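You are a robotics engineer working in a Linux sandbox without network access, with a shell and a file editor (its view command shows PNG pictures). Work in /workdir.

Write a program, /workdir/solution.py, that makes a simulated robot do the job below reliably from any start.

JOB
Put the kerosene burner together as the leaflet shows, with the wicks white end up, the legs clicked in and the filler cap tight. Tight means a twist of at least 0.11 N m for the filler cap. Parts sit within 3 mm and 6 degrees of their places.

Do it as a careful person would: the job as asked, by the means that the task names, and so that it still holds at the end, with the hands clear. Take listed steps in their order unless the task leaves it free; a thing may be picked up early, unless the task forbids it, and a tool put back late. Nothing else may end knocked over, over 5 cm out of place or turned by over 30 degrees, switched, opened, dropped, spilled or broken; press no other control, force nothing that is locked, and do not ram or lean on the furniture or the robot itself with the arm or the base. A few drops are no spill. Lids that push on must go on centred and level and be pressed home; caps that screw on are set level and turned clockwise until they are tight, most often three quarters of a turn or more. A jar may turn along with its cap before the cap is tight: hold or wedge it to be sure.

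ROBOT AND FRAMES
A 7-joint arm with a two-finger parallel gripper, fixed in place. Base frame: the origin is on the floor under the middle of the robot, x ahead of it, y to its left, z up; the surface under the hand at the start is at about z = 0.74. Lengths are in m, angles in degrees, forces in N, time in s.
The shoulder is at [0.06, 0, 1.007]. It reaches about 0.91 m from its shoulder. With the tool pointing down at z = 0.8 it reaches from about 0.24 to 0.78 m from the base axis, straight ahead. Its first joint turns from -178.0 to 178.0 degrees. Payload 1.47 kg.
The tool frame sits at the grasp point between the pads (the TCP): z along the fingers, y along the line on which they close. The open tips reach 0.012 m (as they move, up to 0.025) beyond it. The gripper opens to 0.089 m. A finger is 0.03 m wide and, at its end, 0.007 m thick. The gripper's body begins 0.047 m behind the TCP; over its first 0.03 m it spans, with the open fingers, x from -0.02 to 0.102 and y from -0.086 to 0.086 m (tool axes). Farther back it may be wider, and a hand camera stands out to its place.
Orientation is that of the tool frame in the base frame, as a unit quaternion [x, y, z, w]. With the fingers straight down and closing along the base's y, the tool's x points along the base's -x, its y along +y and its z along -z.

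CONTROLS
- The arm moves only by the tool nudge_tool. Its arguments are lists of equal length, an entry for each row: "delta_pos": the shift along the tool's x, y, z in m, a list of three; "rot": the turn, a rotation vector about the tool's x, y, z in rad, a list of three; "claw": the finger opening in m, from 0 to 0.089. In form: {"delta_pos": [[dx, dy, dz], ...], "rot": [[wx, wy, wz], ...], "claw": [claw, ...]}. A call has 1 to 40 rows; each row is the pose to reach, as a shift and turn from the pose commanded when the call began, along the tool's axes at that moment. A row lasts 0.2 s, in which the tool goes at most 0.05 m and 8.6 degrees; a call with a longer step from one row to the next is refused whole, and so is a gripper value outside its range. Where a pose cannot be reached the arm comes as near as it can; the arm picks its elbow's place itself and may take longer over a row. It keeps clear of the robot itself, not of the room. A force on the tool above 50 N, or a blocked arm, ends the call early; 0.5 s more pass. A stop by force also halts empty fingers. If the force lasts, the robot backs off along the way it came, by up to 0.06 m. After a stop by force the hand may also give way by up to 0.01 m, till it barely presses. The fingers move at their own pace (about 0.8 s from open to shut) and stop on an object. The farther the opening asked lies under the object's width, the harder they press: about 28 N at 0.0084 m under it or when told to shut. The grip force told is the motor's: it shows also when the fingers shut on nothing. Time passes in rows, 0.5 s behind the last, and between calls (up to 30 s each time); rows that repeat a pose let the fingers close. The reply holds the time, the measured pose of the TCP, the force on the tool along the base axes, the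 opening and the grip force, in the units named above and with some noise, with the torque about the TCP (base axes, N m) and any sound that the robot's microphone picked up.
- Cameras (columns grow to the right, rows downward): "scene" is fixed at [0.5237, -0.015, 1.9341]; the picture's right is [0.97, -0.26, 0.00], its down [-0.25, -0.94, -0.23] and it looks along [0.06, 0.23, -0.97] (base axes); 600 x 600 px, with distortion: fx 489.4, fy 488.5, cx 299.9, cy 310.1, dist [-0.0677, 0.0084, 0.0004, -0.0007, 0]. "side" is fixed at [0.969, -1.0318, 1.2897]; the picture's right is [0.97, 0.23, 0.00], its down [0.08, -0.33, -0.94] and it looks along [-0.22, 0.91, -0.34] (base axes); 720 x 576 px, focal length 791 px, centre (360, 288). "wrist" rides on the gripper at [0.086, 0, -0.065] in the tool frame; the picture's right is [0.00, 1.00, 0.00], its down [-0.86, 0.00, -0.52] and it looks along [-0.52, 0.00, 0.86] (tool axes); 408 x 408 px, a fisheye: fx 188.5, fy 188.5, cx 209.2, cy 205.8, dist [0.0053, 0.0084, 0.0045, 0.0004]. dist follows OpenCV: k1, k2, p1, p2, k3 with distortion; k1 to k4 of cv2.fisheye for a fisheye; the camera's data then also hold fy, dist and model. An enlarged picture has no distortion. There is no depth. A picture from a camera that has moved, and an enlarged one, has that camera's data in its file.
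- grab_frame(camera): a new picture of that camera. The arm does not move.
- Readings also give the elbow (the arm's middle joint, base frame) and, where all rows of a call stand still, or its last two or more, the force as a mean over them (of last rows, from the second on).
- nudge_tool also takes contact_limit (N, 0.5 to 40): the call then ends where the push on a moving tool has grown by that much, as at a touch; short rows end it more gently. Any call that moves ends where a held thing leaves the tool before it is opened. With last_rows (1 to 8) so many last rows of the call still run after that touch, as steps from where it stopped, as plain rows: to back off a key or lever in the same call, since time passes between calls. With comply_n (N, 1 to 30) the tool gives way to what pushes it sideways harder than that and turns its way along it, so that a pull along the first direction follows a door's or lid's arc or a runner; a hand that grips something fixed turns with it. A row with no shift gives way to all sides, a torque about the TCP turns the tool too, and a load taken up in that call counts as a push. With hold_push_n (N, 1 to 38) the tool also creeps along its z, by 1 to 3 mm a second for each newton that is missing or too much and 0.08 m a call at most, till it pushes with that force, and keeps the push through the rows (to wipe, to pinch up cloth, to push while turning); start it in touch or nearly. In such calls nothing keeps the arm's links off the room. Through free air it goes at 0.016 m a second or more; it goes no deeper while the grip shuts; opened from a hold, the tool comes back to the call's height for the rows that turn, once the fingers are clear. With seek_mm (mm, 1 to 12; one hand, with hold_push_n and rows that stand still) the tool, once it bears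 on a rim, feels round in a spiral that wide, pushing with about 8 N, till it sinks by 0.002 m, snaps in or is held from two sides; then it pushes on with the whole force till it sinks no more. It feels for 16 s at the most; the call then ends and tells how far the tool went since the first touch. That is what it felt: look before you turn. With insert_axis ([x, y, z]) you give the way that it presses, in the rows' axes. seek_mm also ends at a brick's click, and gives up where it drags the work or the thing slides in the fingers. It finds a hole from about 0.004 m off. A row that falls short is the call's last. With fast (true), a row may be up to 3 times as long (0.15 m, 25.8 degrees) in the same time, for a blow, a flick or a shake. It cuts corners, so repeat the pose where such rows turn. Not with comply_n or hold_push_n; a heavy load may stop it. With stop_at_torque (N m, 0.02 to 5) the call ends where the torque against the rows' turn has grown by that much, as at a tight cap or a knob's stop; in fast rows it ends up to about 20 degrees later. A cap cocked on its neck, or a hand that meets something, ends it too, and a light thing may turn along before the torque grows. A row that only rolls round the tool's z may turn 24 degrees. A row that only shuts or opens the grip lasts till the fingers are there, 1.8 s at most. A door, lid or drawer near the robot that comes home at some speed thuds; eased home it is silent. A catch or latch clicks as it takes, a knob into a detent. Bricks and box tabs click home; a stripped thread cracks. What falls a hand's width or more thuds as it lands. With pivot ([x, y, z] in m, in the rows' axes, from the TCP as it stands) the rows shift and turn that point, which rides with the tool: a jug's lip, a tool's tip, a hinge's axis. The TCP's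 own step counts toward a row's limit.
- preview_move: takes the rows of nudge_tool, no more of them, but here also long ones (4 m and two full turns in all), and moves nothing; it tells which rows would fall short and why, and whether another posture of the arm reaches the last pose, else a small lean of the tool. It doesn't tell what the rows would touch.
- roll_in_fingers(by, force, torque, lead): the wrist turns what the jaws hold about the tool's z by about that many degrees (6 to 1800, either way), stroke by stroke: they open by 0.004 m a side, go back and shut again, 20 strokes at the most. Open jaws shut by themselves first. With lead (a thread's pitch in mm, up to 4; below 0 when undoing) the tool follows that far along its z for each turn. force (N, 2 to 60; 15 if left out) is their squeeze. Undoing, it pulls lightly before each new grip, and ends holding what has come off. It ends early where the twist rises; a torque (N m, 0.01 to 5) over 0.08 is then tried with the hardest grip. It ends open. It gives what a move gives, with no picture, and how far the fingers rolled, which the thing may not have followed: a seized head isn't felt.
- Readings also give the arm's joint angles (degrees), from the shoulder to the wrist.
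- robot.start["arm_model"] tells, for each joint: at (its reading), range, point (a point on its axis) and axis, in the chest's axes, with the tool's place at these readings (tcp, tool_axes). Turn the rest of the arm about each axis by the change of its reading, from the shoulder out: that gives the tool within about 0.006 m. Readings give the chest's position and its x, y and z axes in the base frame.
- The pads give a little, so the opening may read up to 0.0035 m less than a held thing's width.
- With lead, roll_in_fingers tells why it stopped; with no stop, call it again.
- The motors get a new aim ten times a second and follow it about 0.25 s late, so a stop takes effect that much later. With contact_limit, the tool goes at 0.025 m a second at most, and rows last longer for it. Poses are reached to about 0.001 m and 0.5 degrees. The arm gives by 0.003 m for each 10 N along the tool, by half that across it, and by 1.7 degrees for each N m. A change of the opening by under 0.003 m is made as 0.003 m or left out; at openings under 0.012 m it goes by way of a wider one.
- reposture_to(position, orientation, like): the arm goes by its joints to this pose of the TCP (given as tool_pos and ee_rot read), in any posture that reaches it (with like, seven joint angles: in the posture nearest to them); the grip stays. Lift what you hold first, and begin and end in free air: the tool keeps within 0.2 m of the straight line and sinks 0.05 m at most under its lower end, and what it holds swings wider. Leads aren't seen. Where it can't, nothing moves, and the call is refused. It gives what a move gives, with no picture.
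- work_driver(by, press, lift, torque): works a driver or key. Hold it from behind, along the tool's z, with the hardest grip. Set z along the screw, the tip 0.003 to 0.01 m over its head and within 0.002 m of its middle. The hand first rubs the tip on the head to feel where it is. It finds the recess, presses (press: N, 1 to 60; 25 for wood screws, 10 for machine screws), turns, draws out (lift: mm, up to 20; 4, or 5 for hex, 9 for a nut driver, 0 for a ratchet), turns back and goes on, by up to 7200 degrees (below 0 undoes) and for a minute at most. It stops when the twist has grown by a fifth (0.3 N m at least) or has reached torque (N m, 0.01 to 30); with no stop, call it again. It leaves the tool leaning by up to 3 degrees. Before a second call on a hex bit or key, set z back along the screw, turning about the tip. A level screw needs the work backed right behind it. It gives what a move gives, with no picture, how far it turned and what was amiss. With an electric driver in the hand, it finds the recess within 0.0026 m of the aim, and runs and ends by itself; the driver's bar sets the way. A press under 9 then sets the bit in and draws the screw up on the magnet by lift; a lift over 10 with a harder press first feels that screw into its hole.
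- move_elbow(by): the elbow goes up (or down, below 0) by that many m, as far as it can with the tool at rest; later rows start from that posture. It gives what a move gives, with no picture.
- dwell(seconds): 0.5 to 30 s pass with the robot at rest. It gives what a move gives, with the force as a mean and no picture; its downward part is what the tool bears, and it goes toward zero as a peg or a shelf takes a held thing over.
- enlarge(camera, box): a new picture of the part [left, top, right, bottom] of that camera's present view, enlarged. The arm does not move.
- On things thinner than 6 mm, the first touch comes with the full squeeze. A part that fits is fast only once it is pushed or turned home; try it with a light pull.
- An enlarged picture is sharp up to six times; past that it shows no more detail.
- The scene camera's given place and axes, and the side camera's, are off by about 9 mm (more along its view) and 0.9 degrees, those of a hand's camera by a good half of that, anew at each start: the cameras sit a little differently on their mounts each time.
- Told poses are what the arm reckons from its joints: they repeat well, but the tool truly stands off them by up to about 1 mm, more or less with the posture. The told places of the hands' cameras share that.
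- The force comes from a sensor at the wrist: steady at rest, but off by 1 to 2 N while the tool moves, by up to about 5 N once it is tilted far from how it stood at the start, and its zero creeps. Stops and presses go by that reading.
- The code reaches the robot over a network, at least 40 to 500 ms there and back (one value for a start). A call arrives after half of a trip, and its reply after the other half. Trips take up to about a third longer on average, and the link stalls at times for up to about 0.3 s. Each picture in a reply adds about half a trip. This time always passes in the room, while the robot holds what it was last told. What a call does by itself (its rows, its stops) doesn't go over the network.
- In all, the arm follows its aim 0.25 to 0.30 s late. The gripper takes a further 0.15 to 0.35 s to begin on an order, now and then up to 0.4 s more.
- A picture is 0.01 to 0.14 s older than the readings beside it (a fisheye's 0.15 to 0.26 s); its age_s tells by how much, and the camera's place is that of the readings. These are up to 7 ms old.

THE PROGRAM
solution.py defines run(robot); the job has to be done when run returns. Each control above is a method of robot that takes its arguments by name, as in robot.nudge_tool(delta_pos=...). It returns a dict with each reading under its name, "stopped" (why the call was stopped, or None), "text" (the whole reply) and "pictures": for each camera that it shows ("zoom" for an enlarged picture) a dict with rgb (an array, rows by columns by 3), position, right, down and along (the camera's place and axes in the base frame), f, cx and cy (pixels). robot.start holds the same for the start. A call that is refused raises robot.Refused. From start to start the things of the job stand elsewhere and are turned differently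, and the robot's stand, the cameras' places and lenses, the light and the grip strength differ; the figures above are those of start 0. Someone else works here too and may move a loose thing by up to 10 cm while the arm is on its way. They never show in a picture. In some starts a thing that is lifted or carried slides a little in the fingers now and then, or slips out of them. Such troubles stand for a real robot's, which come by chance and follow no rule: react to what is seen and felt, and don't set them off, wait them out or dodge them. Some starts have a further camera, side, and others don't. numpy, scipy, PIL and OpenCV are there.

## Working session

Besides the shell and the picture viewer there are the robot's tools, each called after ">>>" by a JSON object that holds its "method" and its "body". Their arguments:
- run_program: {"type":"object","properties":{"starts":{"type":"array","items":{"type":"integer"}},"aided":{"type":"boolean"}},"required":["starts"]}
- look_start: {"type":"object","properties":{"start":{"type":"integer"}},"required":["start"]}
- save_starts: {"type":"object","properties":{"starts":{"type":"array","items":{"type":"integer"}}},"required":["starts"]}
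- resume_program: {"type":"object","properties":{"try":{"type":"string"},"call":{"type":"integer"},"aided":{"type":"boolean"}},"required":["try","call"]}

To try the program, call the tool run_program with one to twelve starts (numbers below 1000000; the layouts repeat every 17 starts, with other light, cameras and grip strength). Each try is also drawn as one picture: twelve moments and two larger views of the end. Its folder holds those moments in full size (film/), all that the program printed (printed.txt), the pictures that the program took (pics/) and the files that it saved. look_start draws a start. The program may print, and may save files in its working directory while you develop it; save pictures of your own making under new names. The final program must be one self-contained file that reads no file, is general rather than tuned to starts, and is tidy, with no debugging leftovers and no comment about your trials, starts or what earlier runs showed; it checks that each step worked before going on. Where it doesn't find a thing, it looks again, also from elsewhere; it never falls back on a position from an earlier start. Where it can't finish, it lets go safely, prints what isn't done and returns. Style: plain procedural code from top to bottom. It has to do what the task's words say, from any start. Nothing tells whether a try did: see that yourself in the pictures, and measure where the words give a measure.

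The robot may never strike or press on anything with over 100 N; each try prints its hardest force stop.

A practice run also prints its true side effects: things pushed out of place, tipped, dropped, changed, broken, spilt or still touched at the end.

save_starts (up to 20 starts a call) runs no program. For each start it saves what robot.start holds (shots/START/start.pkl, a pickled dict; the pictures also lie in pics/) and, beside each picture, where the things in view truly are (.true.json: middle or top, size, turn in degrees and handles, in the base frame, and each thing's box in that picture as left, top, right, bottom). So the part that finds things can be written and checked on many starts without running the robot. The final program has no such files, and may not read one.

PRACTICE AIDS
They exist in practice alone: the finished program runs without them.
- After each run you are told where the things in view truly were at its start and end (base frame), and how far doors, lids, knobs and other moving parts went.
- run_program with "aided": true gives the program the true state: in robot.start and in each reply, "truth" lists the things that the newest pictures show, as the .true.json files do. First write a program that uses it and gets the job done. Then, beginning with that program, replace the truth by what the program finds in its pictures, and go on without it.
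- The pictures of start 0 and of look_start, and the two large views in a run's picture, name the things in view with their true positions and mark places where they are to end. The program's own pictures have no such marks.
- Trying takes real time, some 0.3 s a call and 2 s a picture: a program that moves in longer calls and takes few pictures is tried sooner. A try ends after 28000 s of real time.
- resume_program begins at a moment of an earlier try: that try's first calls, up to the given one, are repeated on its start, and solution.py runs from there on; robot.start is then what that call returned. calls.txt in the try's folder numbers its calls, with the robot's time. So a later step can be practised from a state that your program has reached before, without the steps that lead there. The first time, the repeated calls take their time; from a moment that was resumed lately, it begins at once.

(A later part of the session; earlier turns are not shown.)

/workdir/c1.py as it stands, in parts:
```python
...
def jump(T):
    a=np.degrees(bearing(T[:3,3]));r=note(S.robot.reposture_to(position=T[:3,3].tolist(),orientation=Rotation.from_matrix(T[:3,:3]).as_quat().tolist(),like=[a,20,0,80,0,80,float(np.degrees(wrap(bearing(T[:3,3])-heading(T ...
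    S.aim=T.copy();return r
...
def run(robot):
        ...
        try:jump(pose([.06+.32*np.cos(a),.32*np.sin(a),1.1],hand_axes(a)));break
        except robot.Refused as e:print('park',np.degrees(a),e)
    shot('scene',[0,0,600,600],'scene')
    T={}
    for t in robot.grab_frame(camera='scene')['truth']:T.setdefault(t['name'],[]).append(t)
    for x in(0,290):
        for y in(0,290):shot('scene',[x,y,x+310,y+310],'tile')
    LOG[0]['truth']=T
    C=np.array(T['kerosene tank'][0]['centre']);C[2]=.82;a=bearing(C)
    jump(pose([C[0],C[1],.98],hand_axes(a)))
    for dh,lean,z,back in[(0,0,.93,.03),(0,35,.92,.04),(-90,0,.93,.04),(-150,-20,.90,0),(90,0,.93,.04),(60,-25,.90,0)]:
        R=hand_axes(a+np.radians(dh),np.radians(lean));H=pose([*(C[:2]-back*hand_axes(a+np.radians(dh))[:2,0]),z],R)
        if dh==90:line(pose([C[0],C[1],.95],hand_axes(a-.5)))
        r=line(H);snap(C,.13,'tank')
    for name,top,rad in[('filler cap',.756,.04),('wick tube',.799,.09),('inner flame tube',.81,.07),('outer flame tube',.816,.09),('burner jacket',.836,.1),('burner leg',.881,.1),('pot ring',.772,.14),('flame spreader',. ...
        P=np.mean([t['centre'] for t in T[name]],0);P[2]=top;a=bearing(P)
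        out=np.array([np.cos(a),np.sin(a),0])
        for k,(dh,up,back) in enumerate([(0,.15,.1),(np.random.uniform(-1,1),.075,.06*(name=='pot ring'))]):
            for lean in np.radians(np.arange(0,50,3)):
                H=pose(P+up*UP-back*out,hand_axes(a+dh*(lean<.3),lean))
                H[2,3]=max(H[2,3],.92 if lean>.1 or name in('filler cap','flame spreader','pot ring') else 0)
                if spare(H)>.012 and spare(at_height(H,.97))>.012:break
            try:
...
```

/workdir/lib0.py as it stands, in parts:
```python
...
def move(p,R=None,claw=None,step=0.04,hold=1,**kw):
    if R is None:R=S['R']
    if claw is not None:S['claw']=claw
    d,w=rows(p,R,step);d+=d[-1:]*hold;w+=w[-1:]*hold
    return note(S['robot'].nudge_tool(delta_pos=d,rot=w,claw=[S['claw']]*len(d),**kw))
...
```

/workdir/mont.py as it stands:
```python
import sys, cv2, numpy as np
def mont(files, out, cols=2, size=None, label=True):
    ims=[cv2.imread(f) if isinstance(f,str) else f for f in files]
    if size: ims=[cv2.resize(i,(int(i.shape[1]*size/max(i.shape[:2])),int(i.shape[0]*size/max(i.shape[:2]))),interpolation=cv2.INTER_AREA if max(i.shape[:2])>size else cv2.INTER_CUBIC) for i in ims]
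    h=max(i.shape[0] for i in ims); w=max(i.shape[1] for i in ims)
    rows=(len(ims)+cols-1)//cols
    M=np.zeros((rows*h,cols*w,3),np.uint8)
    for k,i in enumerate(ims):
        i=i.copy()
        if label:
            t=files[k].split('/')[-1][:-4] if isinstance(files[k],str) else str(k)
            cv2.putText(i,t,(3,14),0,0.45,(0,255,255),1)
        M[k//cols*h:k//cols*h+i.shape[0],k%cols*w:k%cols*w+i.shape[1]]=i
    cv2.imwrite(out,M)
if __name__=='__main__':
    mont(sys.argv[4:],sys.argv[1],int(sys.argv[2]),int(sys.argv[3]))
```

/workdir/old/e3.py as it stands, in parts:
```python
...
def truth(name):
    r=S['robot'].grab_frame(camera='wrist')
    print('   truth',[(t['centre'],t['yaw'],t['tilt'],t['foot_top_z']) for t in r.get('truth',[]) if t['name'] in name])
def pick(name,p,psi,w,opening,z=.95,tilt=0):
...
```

View /workdir/v/a.png

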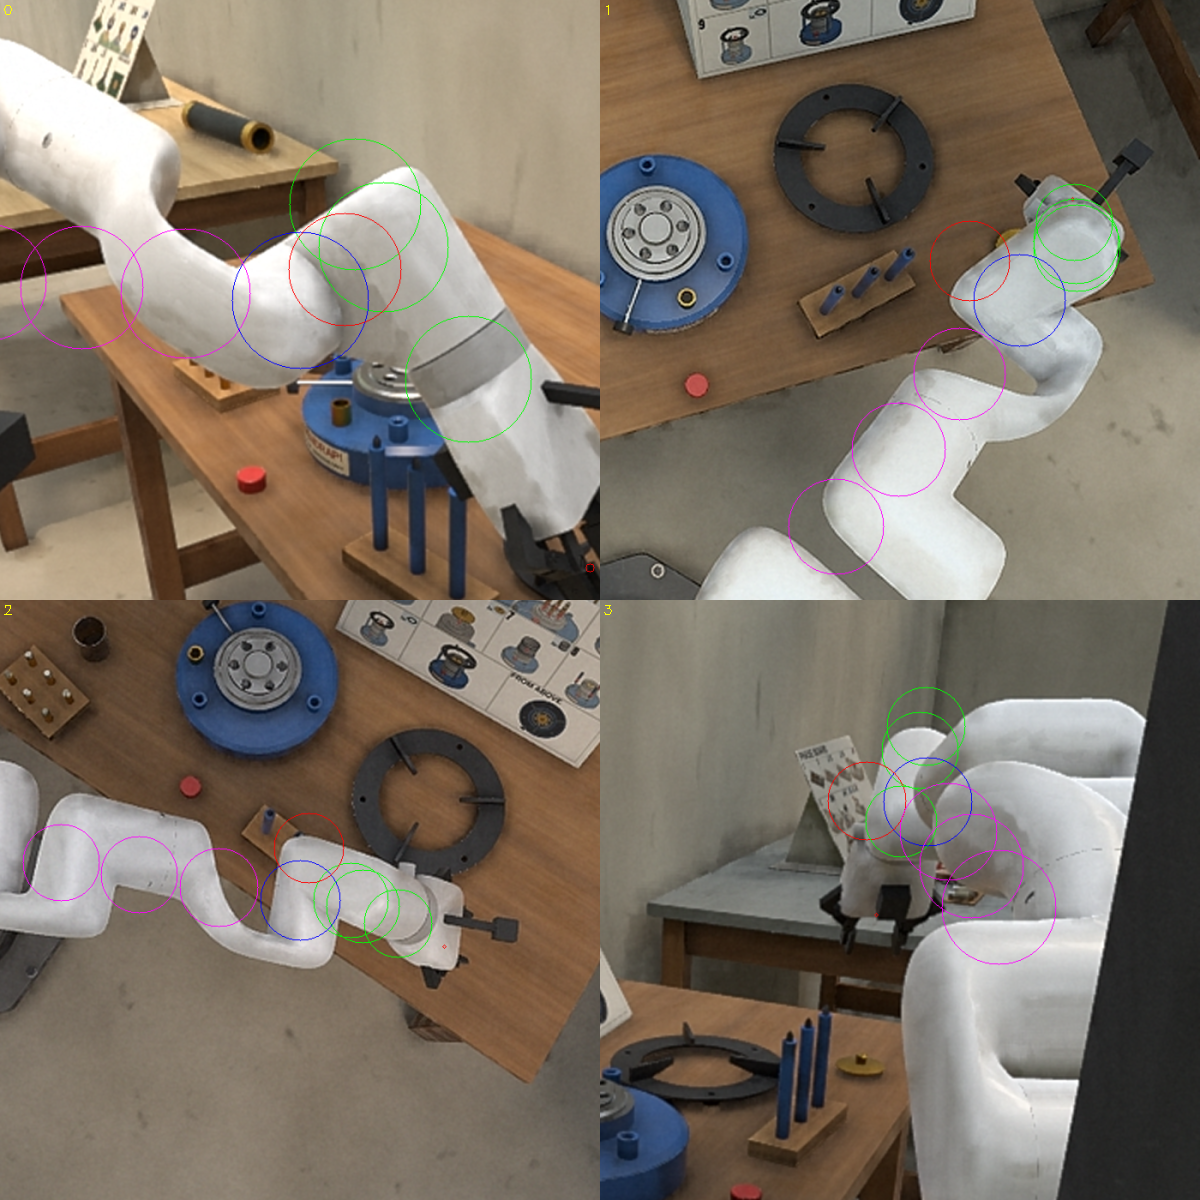

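```bash
cd /workdir && cat > src/a_head.py <<'EOF'
"""Puts the kerosene burner together in the leaflet's order.

The scene camera gives the rough places. The hand camera, calibrated on the tank,
measures each part on the table, in the fingers and on its seat by fitting the
part's outline to the picture. Lengths are in m, angles in rad, poses are 4 x 4.
"""
import pickle, os  #DBG
from types import SimpleNamespace as Bag

import cv2
import numpy as np
from scipy.optimize import least_squares
from scipy.spatial.transform import Rotation

DEG = np.pi / 180
UP = np.array([0.0, 0.0, 1.0])
SHOULDER = np.array([0.06, 0.0, 1.007])
TABLE_HEIGHT = 0.74

S = Bag()  # the robot and all that is known of the room; filled by run()


# ---------------------------------------------------------------- geometry

def turn(vector):
    return Rotation.from_rotvec(vector).as_matrix()


def turn_vector(axes):
    return Rotation.from_matrix(axes).as_rotvec()


def pose(position=(0, 0, 0), axes=np.eye(3)):
    matrix = np.eye(4)
    matrix[:3, :3], matrix[:3, 3] = axes, position
    return matrix


def upright(x, y, z, yaw=0.0):
    return pose((x, y, z), turn(yaw * UP))


def raised(frame, by):
    return pose(frame[:3, 3] + by * UP, frame[:3, :3])


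def carry_points(frame, points):
    return np.asarray(points) @ frame[:3, :3].T + frame[:3, 3]


def inverse(frame):
    return np.linalg.inv(frame)


def wrap(angle):
    return (angle + np.pi) % (2 * np.pi) - np.pi


def polar(radius, angle):
    return radius * np.cos(angle), radius * np.sin(angle)


def bearing(point):
    return np.arctan2(point[1] - SHOULDER[1], point[0] - SHOULDER[0])


def yaw_of(frame):
    return np.arctan2(frame[1, 0], frame[0, 0])


def tilt_of(frame):
    return np.arccos(np.clip(frame[2, 2], -1, 1))


def apart(first, second):
    """Distance between two poses, seen from above."""
    return np.linalg.norm(first[:2, 3] - second[:2, 3])


def circle(radius, count, x=0.0, y=0.0, z=0.0):
    dx, dy = polar(radius, (np.arange(count) + 0.5) * 2 * np.pi / count)
    return np.column_stack([x + dx, y + dy, np.full(count, z)])


EOF
cat > src/b_shapes.py <<'EOF'
# ---------------------------------------------------------------- the things
# Each shape has its origin in the middle of its foot.
#   drums:  solid bodies (x, y, inner radius, outer radius, low, high)
#   rims:   circular edges (x, y, z, radius, half width of a thin wall or 0)
#   flanks: outlines of cylinders (x, y, radius, low, high)
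#   bars:   straight edges (from, to)
#   marks:  what to expect in a picture (feature, points, weight)

HOLES = [polar(0.0345, 60 * k * DEG) for k in range(6)]
SOCKETS = [polar(0.097, (90 + 120 * k) * DEG) for k in range(3)]
NECK = polar(0.095, -73 * DEG)
FINS = [(30 + 120 * k) * DEG for k in range(3)]


def shape(drums, rims=(), flanks=(), bars=(), marks=(), foot=0.0, yaws=(0.0,), grid=0.002):
    drums = np.array(drums, float)
    return Bag(drums=drums, rims=rims, flanks=flanks, bars=bars, marks=marks, foot=foot, yaws=yaws,
               grid=grid, height=drums[:, 5].max(),
               radius=(np.hypot(drums[:, 0], drums[:, 1]) + drums[:, 3]).max())


def spots(places, z):
    return np.array([(x, y, z) for x, y in places])


def axis_points(low, high, count):
    return np.linspace(low * UP, high * UP, count)


def tube_shape(inner, outer, height):
    middle, count = (inner + outer) / 2, int(outer * 1200)
    return shape(
        drums=[(0, 0, inner, outer, 0, height)],
        rims=[(0, 0, height, middle, (outer - inner) / 2), (0, 0, 0, middle, 0)],
        flanks=[(0, 0, outer, 0.004, height - 0.004)],
        marks=[('ridge', circle(middle, count, z=height), 1.0),
               ('ridge', circle(middle - 0.007, count // 2, z=height), -0.5),
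               ('dark', circle(middle, count // 2, z=height / 2), 0.6),
               ('dark', circle(middle + 0.022, count // 2, z=height / 2), -0.4)],
        grid=0.0015)


def tank_shape():
    steps = [(0.0191, 0.097), (0.0427, 0.090), (0.0544, 0.084), (0.064, 0.078), (0.1112, 0.058)]
    rod = [polar(r, 240 * DEG) for r in (0.075, 0.09, 0.105)]
    return shape(
        drums=[(0, 0, 0, r, 0, z) for r, z in steps + [(0.1205, 0.046)]]
        + [(x, y, 0, 0.0105, 0.058, 0.075) for x, y in SOCKETS]
        + [(*NECK, 0, 0.0111, 0.058, 0.078), (*polar(0.123, 240 * DEG), 0, 0.012, 0.058, 0.082)],
        rims=[(0, 0, z, r, 0) for r, z in steps[:4]] + [(0, 0, 0.046, 0.1207, 0)]
        + [(x, y, 0.090, 0.008, 0) for x, y in HOLES]
        + [(x, y, 0.075, r, 0) for x, y in SOCKETS for r in (0.0105, 0.0071)]
        + [(*NECK, 0.078, r, 0) for r in (0.0111, 0.0083)],
        marks=[('blue', circle(0.114, 24, z=0.055), 1.0), ('blue', circle(0.082, 12, z=0.058), 0.5),
               ('blue', circle(0.058, 18, z=0.08), -1.0), ('blue', circle(0.128, 24, z=0.046), -0.5),
               ('fitting', circle(0.0097, 8, *NECK, z=0.078), 0.5), ('blue', spots(rod, 0.07), -0.1),
               ('pit', spots(HOLES, 0.088), 0.2), ('pit', spots(SOCKETS, 0.074), 0.2)],
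        yaws=np.arange(0, 360, 3) * DEG)


def ring_shape():
    bars = []
    for angle in FINS:
        along, across = np.array([*polar(1, angle), 0]), np.array([*polar(0.003, angle + 90 * DEG), 0])
        bars += [(0.046 * along + side + 0.032 * UP, 0.104 * along + side + 0.032 * UP)
                 for side in (across, -across)]
    tips = [polar(r, angle) for angle in FINS for r in (0.048, 0.056, 0.064)]
    return shape(
        drums=[(0, 0, 0.0736, 0.1117, 0.006, 0.012)]
        + [(*polar(r, angle), 0, 0.0035, 0.012, 0.032) for angle in FINS for r in np.arange(0.045, 0.106, 0.01)],
        rims=[(0, 0, 0.012, 0.1117, 0), (0, 0, 0.012, 0.0736, 0)] + [(x, y, 0.012, 0.0045, 0) for x, y in SOCKETS],
        bars=bars,
        marks=[('grey', circle(0.107, 18, z=0.012), 0.5), ('grey', circle(0.078, 18, z=0.012), 0.5),
               ('wood', circle(0.118, 18, z=0.01), 0.4), ('wood', circle(0.067, 18, z=0.01), 0.4),
               ('grey', spots(tips, 0.028), 0.3)],
        yaws=np.arange(0, 120, 3) * DEG)


SHAPES = {
    'tank': tank_shape(),
    'cap': shape(
        drums=[(0, 0, 0, 0.015, 0, 0.016)],
        rims=[(0, 0, 0.0153, 0.0148, 0), (0, 0, 0, 0.015, 0)], flanks=[(0, 0, 0.015, 0.002, 0.014)],
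        marks=[('red', circle(0.011, 12, z=0.016), 1.0), ('red', circle(0.021, 12, z=0.012), -0.7)]),
    'wick': shape(
        drums=[(0, 0, 0, 0.0059, 0, 0.046), (0, 0, 0, 0.005, 0.046, 0.055)],
        rims=[(0, 0, 0.0545, 0.0046, 0), (0, 0, 0.046, 0.0059, 0), (0, 0, 0.001, 0.0057, 0)],
        flanks=[(0, 0, 0.0059, 0.003, 0.045), (0, 0, 0.0052, 0.048, 0.053)],
        marks=[('white', circle(0.002, 4, z=0.054), 1.0), ('white', circle(0.011, 8, z=0.054), -1.0),
               ('brass', axis_points(0.02, 0.04, 3), 0.4)],
        foot=0.004, grid=0.0015),
    'inner': tube_shape(0.0227, 0.0239, 0.070),
    'outer': tube_shape(0.0451, 0.0464, 0.076),
    'spreader': shape(
        drums=[(0, 0, 0, 0.031, 0.006, 0.0085), (0, 0, 0, 0.007, 0.0085, 0.023)],
        rims=[(0, 0, 0.0085, 0.031, 0), (0, 0, 0.0222, 0.0066, 0)], flanks=[(0, 0, 0.007, 0.012, 0.021)],
        marks=[('yellow', circle(0.027, 16, z=0.009), 0.7), ('yellow', circle(0.015, 8, z=0.01), 0.3),
               ('yellow', circle(0.036, 16, z=0.008), -0.7)]),
    'jacket': tube_shape(0.0576, 0.0589, 0.096),
    'leg': shape(
        drums=[(0, 0, 0, 0.005, 0, 0.0133), (0, 0, 0, 0.0075, 0.0133, 0.1233), (0, 0, 0, 0.0035, 0.1233, 0.135)],
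        rims=[(0, 0, 0.1233, 0.0075, 0), (0, 0, 0.1233, 0.0039, 0), (0, 0, 0.0133, 0.0075, 0)],
        flanks=[(0, 0, 0.0075, 0.016, 0.121), (0, 0, 0.005, 0.003, 0.012)],
        marks=[('blue', axis_points(0.018, 0.11, 8), 1.0), ('blue', circle(0.0058, 6, z=0.1233), 0.3),
               ('blue', circle(0.014, 8, z=0.1233), -0.6), ('blue', circle(0.014, 8, z=0.016), -0.6)],
        foot=0.006, grid=0.0015),
    'ring': ring_shape(),
}

# The leaflet's board: origin in the middle of its lower edge, x along it, leaning towards +y.
BOARD_HALF, BOARD_BACK, BOARD_TOP = 0.21, 0.14, 0.265
BOARD = Bag(
    marks=[('grey', np.linspace((-0.2, 0.005, 0.01), (0.2, 0.005, 0.01), 12), 1.0),
           ('wood', np.linspace((-0.2, -0.012, 0), (0.2, -0.012, 0), 12), 1.0),
           ('white', np.linspace((-0.2, 0.01, 0.02), (-0.2, 0.12, 0.23), 6), 0.5),
           ('white', np.linspace((0.2, 0.01, 0.02), (0.2, 0.12, 0.23), 6), 0.5),
           ('wood', spots([(-0.225, 0), (0.225, 0)], 0), 0.4),
           ('print', np.array([(x, 0.53 * z, z) for x in np.linspace(-0.16, 0.16, 5) for z in (0.04, 0.1, 0.16)]), 1.5)],
    yaws=np.arange(0, 360, 3) * DEG, foot=0.0, grid=0.008, radius=0.2)

NAMES = {'tank': 'kerosene tank', 'cap': 'filler cap', 'wick': 'wick', 'inner': 'inner flame tube',
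         'outer': 'outer flame tube', 'spreader': 'flame spreader', 'jacket': 'burner jacket',
         'leg': 'burner leg', 'ring': 'pot ring'}
COUNTS = {'spreader': 1, 'cap': 1, 'ring': 1, 'jacket': 1, 'outer': 1, 'inner': 1, 'leg': 3, 'wick': 6}


def tip_depth(opening):
    """How far the finger tips stand out beyond the TCP."""
    return np.sqrt(0.055 ** 2 - (opening / 2 - 0.009) ** 2) - 0.030


def hand_boxes(opening):
    """Fingers, links and body as boxes (low corner, high corner) in the tool frame; the pads come first."""
    tip, half = tip_depth(opening), opening / 2
    boxes = []
    for wide, inner, outer, back, front in [
            (0.0155, half, half + 0.007, tip - 0.04, tip),
            (0.009, half + 0.007, half + 0.013, tip - 0.04, tip - 0.006),
            (0.015, half, half + 0.02, tip - 0.055, tip - 0.036),
            (0.015, half * 0.6, 0.053 + 0.75 * half, -0.09, tip - 0.055)]:
        boxes += [((-wide, inner, back), (wide, outer, front)), ((-wide, -outer, back), (wide, -inner, front))]
    return np.array(boxes + [((-0.025, -0.052, -0.09), (0.025, 0.052, -0.047)),
                             ((-0.052, -0.052, -0.16), (0.04, 0.052, -0.08))])


EOF
cat > src/c_vision.py <<'EOF'
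# ---------------------------------------------------------------- pictures

TINTS = {'wood': (0, 0), 'grey': (-0.27, 0.32), 'blue': (-0.6, 0.7), 'yellow': (-0.03, -0.62), 'red': (0.52, 0.3)}


def view_of(picture, tool=None, opening=0.0):
    """A pinhole view. With a tool pose it is the hand camera's, corrected for how that sits on its mount."""
    axes = turn(turn_vector(np.column_stack([picture['right'], picture['down'], picture['along']])))
    view = Bag(told=pose(picture['position'], axes), f=picture['f'], tool=tool, opening=opening, maps=None,
               centre=np.array([picture['cx'], picture['cy']]) - 0.5,
               image=cv2.GaussianBlur(picture['rgb'].astype(np.float32), (0, 0), 0.8))
    view.frame = view.told if tool is None else view.told @ S.mount
    return view


def project(view, points, frame=None):
    frame = view.frame if frame is None else frame
    local = (points - frame[:3, 3]) @ frame[:3, :3]
    depth = np.maximum(local[:, 2], 0.01)
    return local[:, :2] / depth[:, None] * view.f + view.centre, depth


def tints(image):
    """Red over green, blue over green and lightness, all as logarithms."""
    log = np.log(image + 4)
    return np.dstack([log[..., 0] - log[..., 1], log[..., 2] - log[..., 1], log.mean(axis=2)])


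def table_tint(view):
    tint = tints(view.image[::3, ::3]).reshape(-1, 3)
    warmth = tint[:, 0] - tint[:, 1]
    wood = tint[(warmth > 0.35) & (warmth < 0.85) & (tint[:, 0] > 0.08)]
    return np.median(wood, axis=0) if len(wood) > 50 else np.array([0.27, -0.3, 4.5])


def feature_maps(view, pixels_per_mm):
    """How much each pixel looks like each colour or small feature, from 0 to 1."""
    def lens(mm):
        return cv2.getStructuringElement(cv2.MORPH_ELLIPSE, (2 * int(mm * pixels_per_mm / 2 + 1) + 1,) * 2)

    base = table_tint(view)
    if view.tool is not None and S.hand_tint is not None:
        base[:2] = S.hand_tint
    tint = tints(view.image) - base.astype(np.float32)
    misfit = np.array([(tint[..., 0] - a) ** 2 + (tint[..., 1] - b) ** 2 for a, b in TINTS.values()])
    likeness = np.exp((misfit.min(axis=0) - misfit) / 0.06)
    maps = dict(zip(TINTS, likeness / likeness.sum(axis=0)))
    light = np.ascontiguousarray(tint[..., 2])
    blueness = np.log(view.image[..., 2] + 10)
    maps['dark'] = np.clip(-light / 0.6, 0, 1) * (1 - maps['blue'])
    maps['white'] = maps['grey'] * np.clip((light + 0.6) / 0.6, 0, 1)
    maps['brass'] = np.clip(-tint[..., 1] / 0.3, 0, 1)
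    maps['fitting'] = np.clip(maps['yellow'] + maps['red'] + maps['wood'] * 0.7, 0, 1)
    maps['ridge'] = np.clip(cv2.morphologyEx(blueness, cv2.MORPH_TOPHAT, lens(4)) / 0.2, 0, 1)
    maps['pit'] = np.clip(cv2.morphologyEx(light, cv2.MORPH_BLACKHAT, lens(16)) / 0.5, 0, 1)
    maps['print'] = cv2.blur(maps['pit'] * (1 - maps['wood']), lens(30).shape) * 2
    return maps


def silhouette(view, points):
    mask = np.zeros(view.image.shape[:2], np.uint8)
    pixels = np.clip(project(view, points)[0], -5000, 5000)
    cv2.fillConvexPoly(mask, cv2.convexHull(pixels.astype(np.int32)), 1)
    return mask


def scan(view, model, middle, span, count=1, free=None, yaws=None):
    """The best (score, pose) pairs of a thing that stands on the table within span of middle."""
    scale = view.f / np.linalg.norm(view.frame[:3, 3] - (middle[0], middle[1], S.table + 0.05)) / 1000
    if view.maps is None:
        view.maps = feature_maps(view, scale)
    grid, half = model.grid, int(span / model.grid)
    pad = int(max(np.hypot(p[:, 0], p[:, 1]).max() for _, p, _ in model.marks) / grid) + 2
    side, corner = 2 * half + 1, np.array(middle[:2]) - (half + pad) * grid
    lens = np.array([[view.f, 0, view.centre[0]], [0, view.f, view.centre[1]], [0, 0, 1]]) @ view.frame[:3, :3].T
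    layers = {}
    for feature, points, _ in model.marks:
        image = cv2.GaussianBlur(view.maps[feature], (0, 0), max(0.3, 400 * grid * scale))
        if free is not None:
            image = image * free
        for z in set(points[:, 2]):
            origin = np.array([*corner, S.table + model.foot + z]) - view.frame[:3, 3]
            plane = lens @ np.column_stack([(grid, 0, 0), (0, grid, 0), origin])
            layers[feature, z] = cv2.warpPerspective(image, plane, (side + 2 * pad,) * 2,
                                                     flags=cv2.INTER_LINEAR | cv2.WARP_INVERSE_MAP)
    best, best_yaw = np.full((side, side), -9, np.float32), np.zeros((side, side), np.float32)
    for yaw in model.yaws if yaws is None else yaws:
        score = np.zeros((side, side), np.float32)
        for feature, points, weight in model.marks:
            cells = np.rint(points @ turn(yaw * UP)[:2].T / grid).astype(int) + pad
            score += np.float32(weight / len(points)) * sum(
                layers[feature, z][j:j + side, i:i + side] for (i, j), z in zip(cells, points[:, 2]))
        best_yaw[score > best] = yaw
        best = np.maximum(best, score)
    found = []
    for _ in range(count):
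        j, i = np.unravel_index(best.argmax(), best.shape)
        x, y = corner + (np.array([i, j]) + pad) * grid
        found.append((float(best[j, i]), upright(x, y, S.table + model.foot, float(best_yaw[j, i]))))
        cv2.circle(best, (int(i), int(j)), int(min(0.02, 2.5 * model.radius) / grid), -9, -1)
    return found


# ---------------------------------------------------------------- outlines

def outline(kind, frame, view):
    """Points on a thing's edges, their directions and wall half widths, in the thing's own frame."""
    model, eye = SHAPES[kind], (inverse(frame) @ view.frame)[:3, 3]
    points, directions, walls = [], [], []

    def add(where, along, wall=0.0):
        points.append(where)
        directions.append(np.broadcast_to(along, where.shape))
        walls.append(np.full(len(where), wall))

    for x, y, z, radius, wall in model.rims:
        count = int(np.clip(radius * 1800, 16, 90))
        add(circle(radius, count, x, y, z), np.cross(UP, circle(1, count)), wall)
    for x, y, radius, low, high in model.flanks:
        spread = np.arccos(min(1, radius / max(1e-6, np.hypot(eye[0] - x, eye[1] - y))))
        for side in (spread, -spread) if spread > 0.3 else ():
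            dx, dy = polar(radius, np.arctan2(eye[1] - y, eye[0] - x) + side)
            add(axis_points(low, high, int((high - low) / 0.004) + 2) + (x + dx, y + dy, 0), UP)
    for start, end in model.bars:
        add(np.linspace(start, end, 14), (end - start) / np.linalg.norm(end - start))
    return np.concatenate(points), np.concatenate(directions), np.concatenate(walls)


def hidden(points, view, things):
    """Which points the fingers or the given (kind, pose) pairs cover in a view."""
    def between(start, ray, low, high):
        ray = np.where(abs(ray) < 1e-9, 1e-9, ray)
        first, second = (low - start) / ray, (high - start) / ray
        return np.minimum(first, second), np.maximum(first, second)

    covered = np.zeros(len(points), bool)
    for kind, frame in things:
        start = carry_points(inverse(frame), points)[:, None]
        ray = carry_points(inverse(frame), view.frame[:3, 3]) - start
        x, y, inner, outer, low, high = SHAPES[kind].drums.T
        dx, dy = start[..., 0] - x, start[..., 1] - y
        speed = ray[..., 0] ** 2 + ray[..., 1] ** 2 + 1e-12
        nearest = -(dx * ray[..., 0] + dy * ray[..., 1]) / speed
        miss = dx ** 2 + dy ** 2 - nearest ** 2 * speed
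        body = np.sqrt(np.maximum((outer - 0.0003) ** 2 - miss, 0) / speed)
        bore = np.sqrt(np.maximum((inner + 0.0008) ** 2 - miss, 0) / speed) * (inner > 0)
        enter, leave = between(start[..., 2], ray[..., 2], low + 0.0004, high - 0.0012)
        enter = np.maximum(np.maximum(enter, nearest - body), 0)
        leave = np.minimum(np.minimum(leave, nearest + body), 1)
        covered |= ((enter < leave) & ((enter < nearest - bore) | (leave > nearest + bore))).any(axis=1)
    if view.tool is not None:
        start = carry_points(inverse(view.tool), points)[:, None]
        ray = carry_points(inverse(view.tool), view.frame[:3, 3]) - start
        boxes = hand_boxes(view.opening)
        enter, leave = between(start, ray, boxes[:, 0] - 0.001, boxes[:, 1] + 0.001)
        covered |= (np.maximum(enter.max(axis=2), 0) < np.minimum(leave.min(axis=2), 1)).any(axis=1)
    return covered


def match_edges(view, kind, frame, others, reach, floor=0.0):
    """Seeks the picture's edge within reach (m) of each outline point that should be in sight."""
    local, directions, walls = outline(kind, frame, view)
    points = carry_points(frame, local)
    pixels, depth = project(view, points)
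    size = np.array(view.image.shape[1::-1])
    keep = (pixels > 5).all(axis=1) & (pixels < size - 6).all(axis=1) & (points[:, 2] > floor)
    keep &= ~hidden(points, view, [(kind, frame)] + list(others))
    if keep.sum() < 8:
        return None
    local, points, pixels, scale = local[keep], points[keep], pixels[keep], view.f / depth[keep]
    along = project(view, points + directions[keep] @ frame[:3, :3].T * 1e-4)[0] - pixels
    along /= np.linalg.norm(along, axis=1, keepdims=True) + 1e-12
    normal = np.column_stack([along[:, 1], -along[:, 0]])
    step = max(0.5, np.median(scale) * 0.00012)
    window = np.maximum(reach * scale, 2.0)[:, None]
    wall = np.rint(np.maximum(walls[keep] * scale, 1.4) / step).astype(int) * (walls[keep] > 0)
    half = int(window.max() / step) + wall.max() + 3
    offsets = np.arange(-half, half + 1) * step
    profile = 0
    for shift in (-3 * step, 0, 3 * step):
        where = ((pixels + shift * along)[:, None] + normal[:, None] * offsets[:, None]).astype(np.float32)
        profile = profile + cv2.remap(view.image, where[..., 0], where[..., 1], cv2.INTER_CUBIC,
                                      borderMode=cv2.BORDER_REPLICATE) / 3
    slope = np.gradient(np.sqrt(np.maximum(profile, 0) + 10), axis=1) * 40
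    rows, columns = np.arange(len(pixels))[:, None], np.arange(len(offsets))
    product = (slope[rows, np.maximum(columns - wall[:, None], 0)]
               * slope[rows, np.minimum(columns + wall[:, None], len(offsets) - 1)]).sum(axis=2)
    strength = np.sqrt(np.maximum(np.where(wall[:, None] > 0, -product, product), 0))
    left, middle, right = strength[:, :-2], strength[:, 1:-1], strength[:, 2:]
    offsets = offsets[1:-1]
    merit = (np.minimum(middle, 25) * ((middle > left) & (middle >= right) & (abs(offsets) <= window))
             * np.exp(-1.2 * (offsets / window) ** 2))
    pick = (rows[:, 0], merit.argmax(axis=1))
    bend = np.minimum(left[pick] - 2 * middle[pick] + right[pick], -1e-6)
    offset = offsets[pick[1]] + step * np.clip(0.5 * (left[pick] - right[pick]) / bend, -0.5, 0.5)
    found = (merit[pick] > 0) & (middle[pick] > 3.5)
    close = found & (abs(offset) < np.maximum(0.8, 0.0004 * scale))
    return Bag(local=local[found], pixel=(pixels + normal * offset[:, None])[found], normal=normal[found],
               weight=np.minimum(middle[pick][found] / 10, 1), support=close.sum() / (len(pixels) + 4))


def edge_misfit(view, match, frame, camera=None):
    """Distances (m) between the matched edges and the outline, and how they grow as its points move."""
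    camera = view.frame if camera is None else camera
    pixels, depth = project(view, carry_points(frame, match.local), camera)
    misfit = ((pixels - match.pixel) * match.normal).sum(axis=1) * depth / view.f
    lean = ((pixels - view.centre) * match.normal).sum(axis=1) / view.f
    return misfit, np.column_stack([match.normal, -lean]) @ camera[:3, :3].T


STANDING = (0.01, 0.01, 0.0004, 0.002, 0.002, 0.2)


def fit(view, kind, frame, others=(), freedom=STANDING, reach=0.003, basis=None, floor=0.0):
    """Moves a thing's pose on to its edges in a view; gives the pose and the share of edges that agree.

    freedom tells how far it may shift along and turn about the axes of basis (by default its own).
    """
    start, change, freedom = frame, np.zeros(6), np.array(freedom)
    basis = frame if basis is None else basis
    for window in np.geomspace(reach, 0.0008, 5):
        match = match_edges(view, kind, frame, others, window, floor)
        if match is None or len(match.local) < 6:
            return frame, 0.0
        for _ in range(3):
            misfit, gradient = edge_misfit(view, match, frame)
            gradient = gradient @ basis[:3, :3]
            arm = carry_points(inverse(basis) @ frame, match.local) - change[:3]
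            jacobian = np.hstack([gradient, np.cross(arm, gradient)])
            weight = match.weight / (1 + (4 * misfit / window) ** 2) / 0.0005 ** 2
            change -= np.linalg.solve(jacobian.T @ (jacobian * weight[:, None]) + np.diag(freedom ** -2.0),
                                      jacobian.T @ (weight * misfit) + change / freedom ** 2)
            frame = basis @ pose(change[:3], turn(change[3:])) @ inverse(basis) @ start
    match = match_edges(view, kind, frame, others, 0.0008, floor)
    return frame, match.support if match else 0.0


def calibrate(views, tanks):
    """Finds how the hand camera sits, and the tank, from its apparent pose in each of several views."""
    def unpack(x):
        return pose(x[:3], turn(x[3:6])), upright(*x[6:])

    def residuals(x):
        mount, tank = unpack(x)
        misfits = [edge_misfit(view, match, tank, view.told @ mount)[0] * np.sqrt(match.weight)
                   for view, match in zip(views, matches) if match]
        return np.concatenate(misfits + [x[:6] * (0.03, 0.03, 0.03, 0.01, 0.01, 0.01)])

    x = np.array([0, 0, 0, 0, 0, 0, *np.median([tank[:3, 3] for tank in tanks], axis=0), yaw_of(tanks[0])])
    for window, spread in ((0.001, 0.003), (0.002, 0.0005), (0.0012, 0.0003), (0.0008, 0.0002)):
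        matches = [match_edges(view, 'tank', tank, (), window) for view, tank in zip(views, tanks)]
        x = least_squares(residuals, x, loss='cauchy', f_scale=spread, x_scale=0.001, max_nfev=15).x
        mount, tank = unpack(x)
        tanks = [tank] * len(views)
        for view in views:
            view.frame = view.told @ mount
    matches = [match_edges(view, 'tank', tank, (), 0.0008) for view in views]
    return mount, tank, [match.support if match else 0.0 for match in matches]


EOF
cat > dev.py <<'EOF'
import glob,pickle,json,cv2,numpy as np,time
from mont import mont
np.set_printoptions(precision=4,suppress=True,linewidth=200)
exec(''.join(open(f).read() for f in sorted(glob.glob('/workdir/src/*.py'))))
def reset(): S.mount=np.eye(4);S.table=.74;S.hand_tint=None
reset()
KIND={'kerosene tank':'tank','filler cap':'cap','wick tube':'wick','inner flame tube':'inner','outer flame tube':'outer','flame spreader':'spreader','burner jacket':'jacket','burner leg':'leg','pot ring':'ring'}
def truth_things(T):
    out=[]
    for t in T:
        if t['name'] not in KIND:continue
        k=KIND[t['name']];y=np.radians(t['yaw']);c=np.array(t['centre'][:2])
        if k=='tank':c=c+.004*np.array([-np.sin(y),np.cos(y)])
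        out.append((k,upright(*c,t['foot_top_z'][0],y)))
    return out
def start_truth(s): return truth_things(json.load(open(f'/workdir/shots/{s%17}/pics/000_scene.true.json'))['things'])
def draw(view,items,others=(),k=2,text='',floor=0):
    im=cv2.resize(cv2.cvtColor(np.clip(view.image,0,255).astype(np.uint8),cv2.COLOR_RGB2BGR),None,fx=k,fy=k,interpolation=cv2.INTER_CUBIC)
    for n,(kind,T) in enumerate(items):
        P=carry_points(T,outline(kind,T,view)[0]);P=P[~hidden(P,view,list(items)+list(others))&(P[:,2]>floor)]
        for u in (project(view,P)[0]+.5)*k-.5:
            if abs(u).max()<5000:cv2.circle(im,(int(u[0]*16),int(u[1]*16)),16,[(0,255,0),(255,0,255),(0,255,255)][n%3],-1,cv2.LINE_AA,4)
    cv2.putText(im,text,(3,30),0,.55,(0,255,255),2)
    return im
EOF
cat > t_cal.py <<'EOF'
from dev import *
ims=[];OUT={}
for s in (0,2,3,4,5):
    reset();L=pickle.load(open(f'runs/007_start{s}/log.pkl','rb'));tr=dict(start_truth(s))['tank']
    V=[view_of(l['pic'],l['T'],l['gap']) for l in L if l['tag']=='tank'];t0=time.time();Ts=[]
    for v in V:
        sc,T=scan(v,SHAPES['tank'],tr[:3,3]+.01,.06)[0]
        T2,su=fit(v,'tank',T,freedom=(.01,.01,.01,.02,.02,.2),reach=.005);Ts.append(T2)
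        print(f'  {sc:.2f} {su:.2f}',((T2-tr)[:3,3]*1e3).round(1),round(wrap(yaw_of(T)-yaw_of(tr))/DEG,1),round(wrap(yaw_of(T2)-yaw_of(tr))/DEG,1),end=' |')
    m,T,su=calibrate(V,Ts);OUT[s]=m,T
    print('\n',s,(m[:3,3]*1e3).round(1),(turn_vector(m[:3,:3])/DEG).round(2),((T-tr)[:3,3]*1e3).round(1),round(wrap(yaw_of(T)-yaw_of(tr))/DEG,1),np.round(su,2),round(time.time()-t0,1))
    if s==3:ims=[draw(v,[('tank',T)],k=1.5) for v in V]
mont(ims,'v/a.png',3);pickle.dump(OUT,open('cal.pkl','wb'))
EOF
python3 t_cal.py
```

```text
  1.68 0.72 [ 2.6  2.9 -0.9] -0.0 0.6 |  1.53 0.94 [0.7 2.2 2.3] 3.0 0.5 |  1.72 0.82 [ 3.6 -3.3  0.8] -0.0 0.5 |  1.36 0.78 [-0.5 -7.  -1. ] -0.0 0.4 |  1.71 0.73 [-4.6  0.1  1.1] -0.0 0.1 |  1.35 0.63 [-3.8  2.6 -2.3] 3.0 2.9 |
 0 [3.2 2.7 2.8] [ 0.02 -0.14  0.21] [-0.3 -1.4 -0.8] 0.2 [0.75 0.95 0.8  0.76 0.74 0.57] 1.4
  1.50 0.62 [ 2.2 -0.3 -1.9] 1.0 1.0 |  1.29 0.83 [ 4.7  0.4 -2.2] 121.0 120.4 |  1.53 0.71 [ 1.6 -1.9 -2.5] 1.0 0.5 |  1.24 0.64 [ 1.4 -1.  -3.3] 1.0 1.0 |  1.40 0.60 [ 1.2 -0.1 -2.1] 1.0 0.6 |  1.24 0.56 [ 1.2 -1.3 -1.8] 1.0 0.6 |
 2 [ 0.7  1.1 -3. ] [-0.38 -0.08 -0.2 ] [ 1.5 -0.7  1. ] 0.6 [0.63 0.86 0.71 0.62 0.61 0.5 ] 1.4
  1.65 0.48 [  4.9 -14.    1.8] -1.0 -0.0 |  1.69 0.85 [  1.9 -12.1   6.2] 2.0 -0.1 |  1.71 0.61 [-7.8 -5.4  4.6] -1.0 0.2 |  1.54 0.46 [-8.   2.3  3.5] -1.0 0.2 |  1.73 0.59 [11.4  4.4  5.2] -1.0 -0.0 |  1.52 0.52 [14.4  0.8  3.8] -1.0 0.0 |
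 3 [-9.3 -3.3  5.8] [ 0.08 -0.26 -0.55] [ 1.1 -0.7  0.8] 0.4 [0.61 0.82 0.67 0.64 0.58 0.48] 1.3
  1.83 0.80 [-4.9 -4.2  4.2] 1.0 0.1 |  1.88 0.94 [-7.1 -5.6  1. ] 1.0 0.2 |  1.86 0.82 [-6.5  6.   3.6] 1.0 0.1 |  1.57 0.64 [-1.   6.1  5.2] 1.0 0.1 |  1.91 0.79 [ 5.7 -2.3  5.1] 1.0 -0.1 |  1.55 0.56 [-0.4 -2.3  3.6] 1.0 0.1 |
 4 [-2.2 -6.   1.8] [ 0.79  0.41 -0.33] [-0.8  2.  -0.4] 0.5 [0.8  0.94 0.82 0.77 0.78 0.66] 1.1
  1.41 0.69 [-2.5  1.1 -4.5] 0.0 -0.1 |  0.98 0.84 [ 0.2  2.3 -6.7] 120.0 119.7 |  1.22 0.73 [ 1.5  2.  -5.2] 0.0 0.1 |  1.04 0.42 [ 9.5  6.6 -1.6] -135.0 -135.1 |  1.46 0.66 [-1.1 -3.2 -4.4] 0.0 -0.2 |  1.26 0.61 [-3.1 -3.7 -3.5] 0.0 0.3 |
 5 [ 3.7 -0.7 -4.4] [-0.33 -0.35  0.16] [ 0.2 -0.2 -1.7] -0.4 [0.72 0.86 0.73 0.73 0.67 0.58] 1.5
```

```bash
cd /workdir && cat > t_feat.py <<'EOF'
from dev import *
import sys
s=int(sys.argv[1]);L=pickle.load(open(f'runs/007_start{s}/log.pkl','rb'));ims=[]
for k in map(int,sys.argv[2].split(',')):
    l=L[k];v=view_of(l['pic'],l['T'],l['gap']);print(table_tint(v));m=feature_maps(v,v.f/250)
    ims.append(cv2.cvtColor(l['pic']['rgb'],cv2.COLOR_RGB2BGR))
    for n in sys.argv[3].split(','):ims.append(cv2.cvtColor((np.clip(m[n],0,1)*255).astype(np.uint8),cv2.COLOR_GRAY2BGR))
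mont(ims,'v/b.png',len(sys.argv[3].split(','))+1,300)
EOF
python3 t_feat.py 5 6,8 blue,fitting,pit,grey
```

```text
[ 0.268  -0.2634  4.5839]
[ 0.264  -0.2519  4.5944]
```

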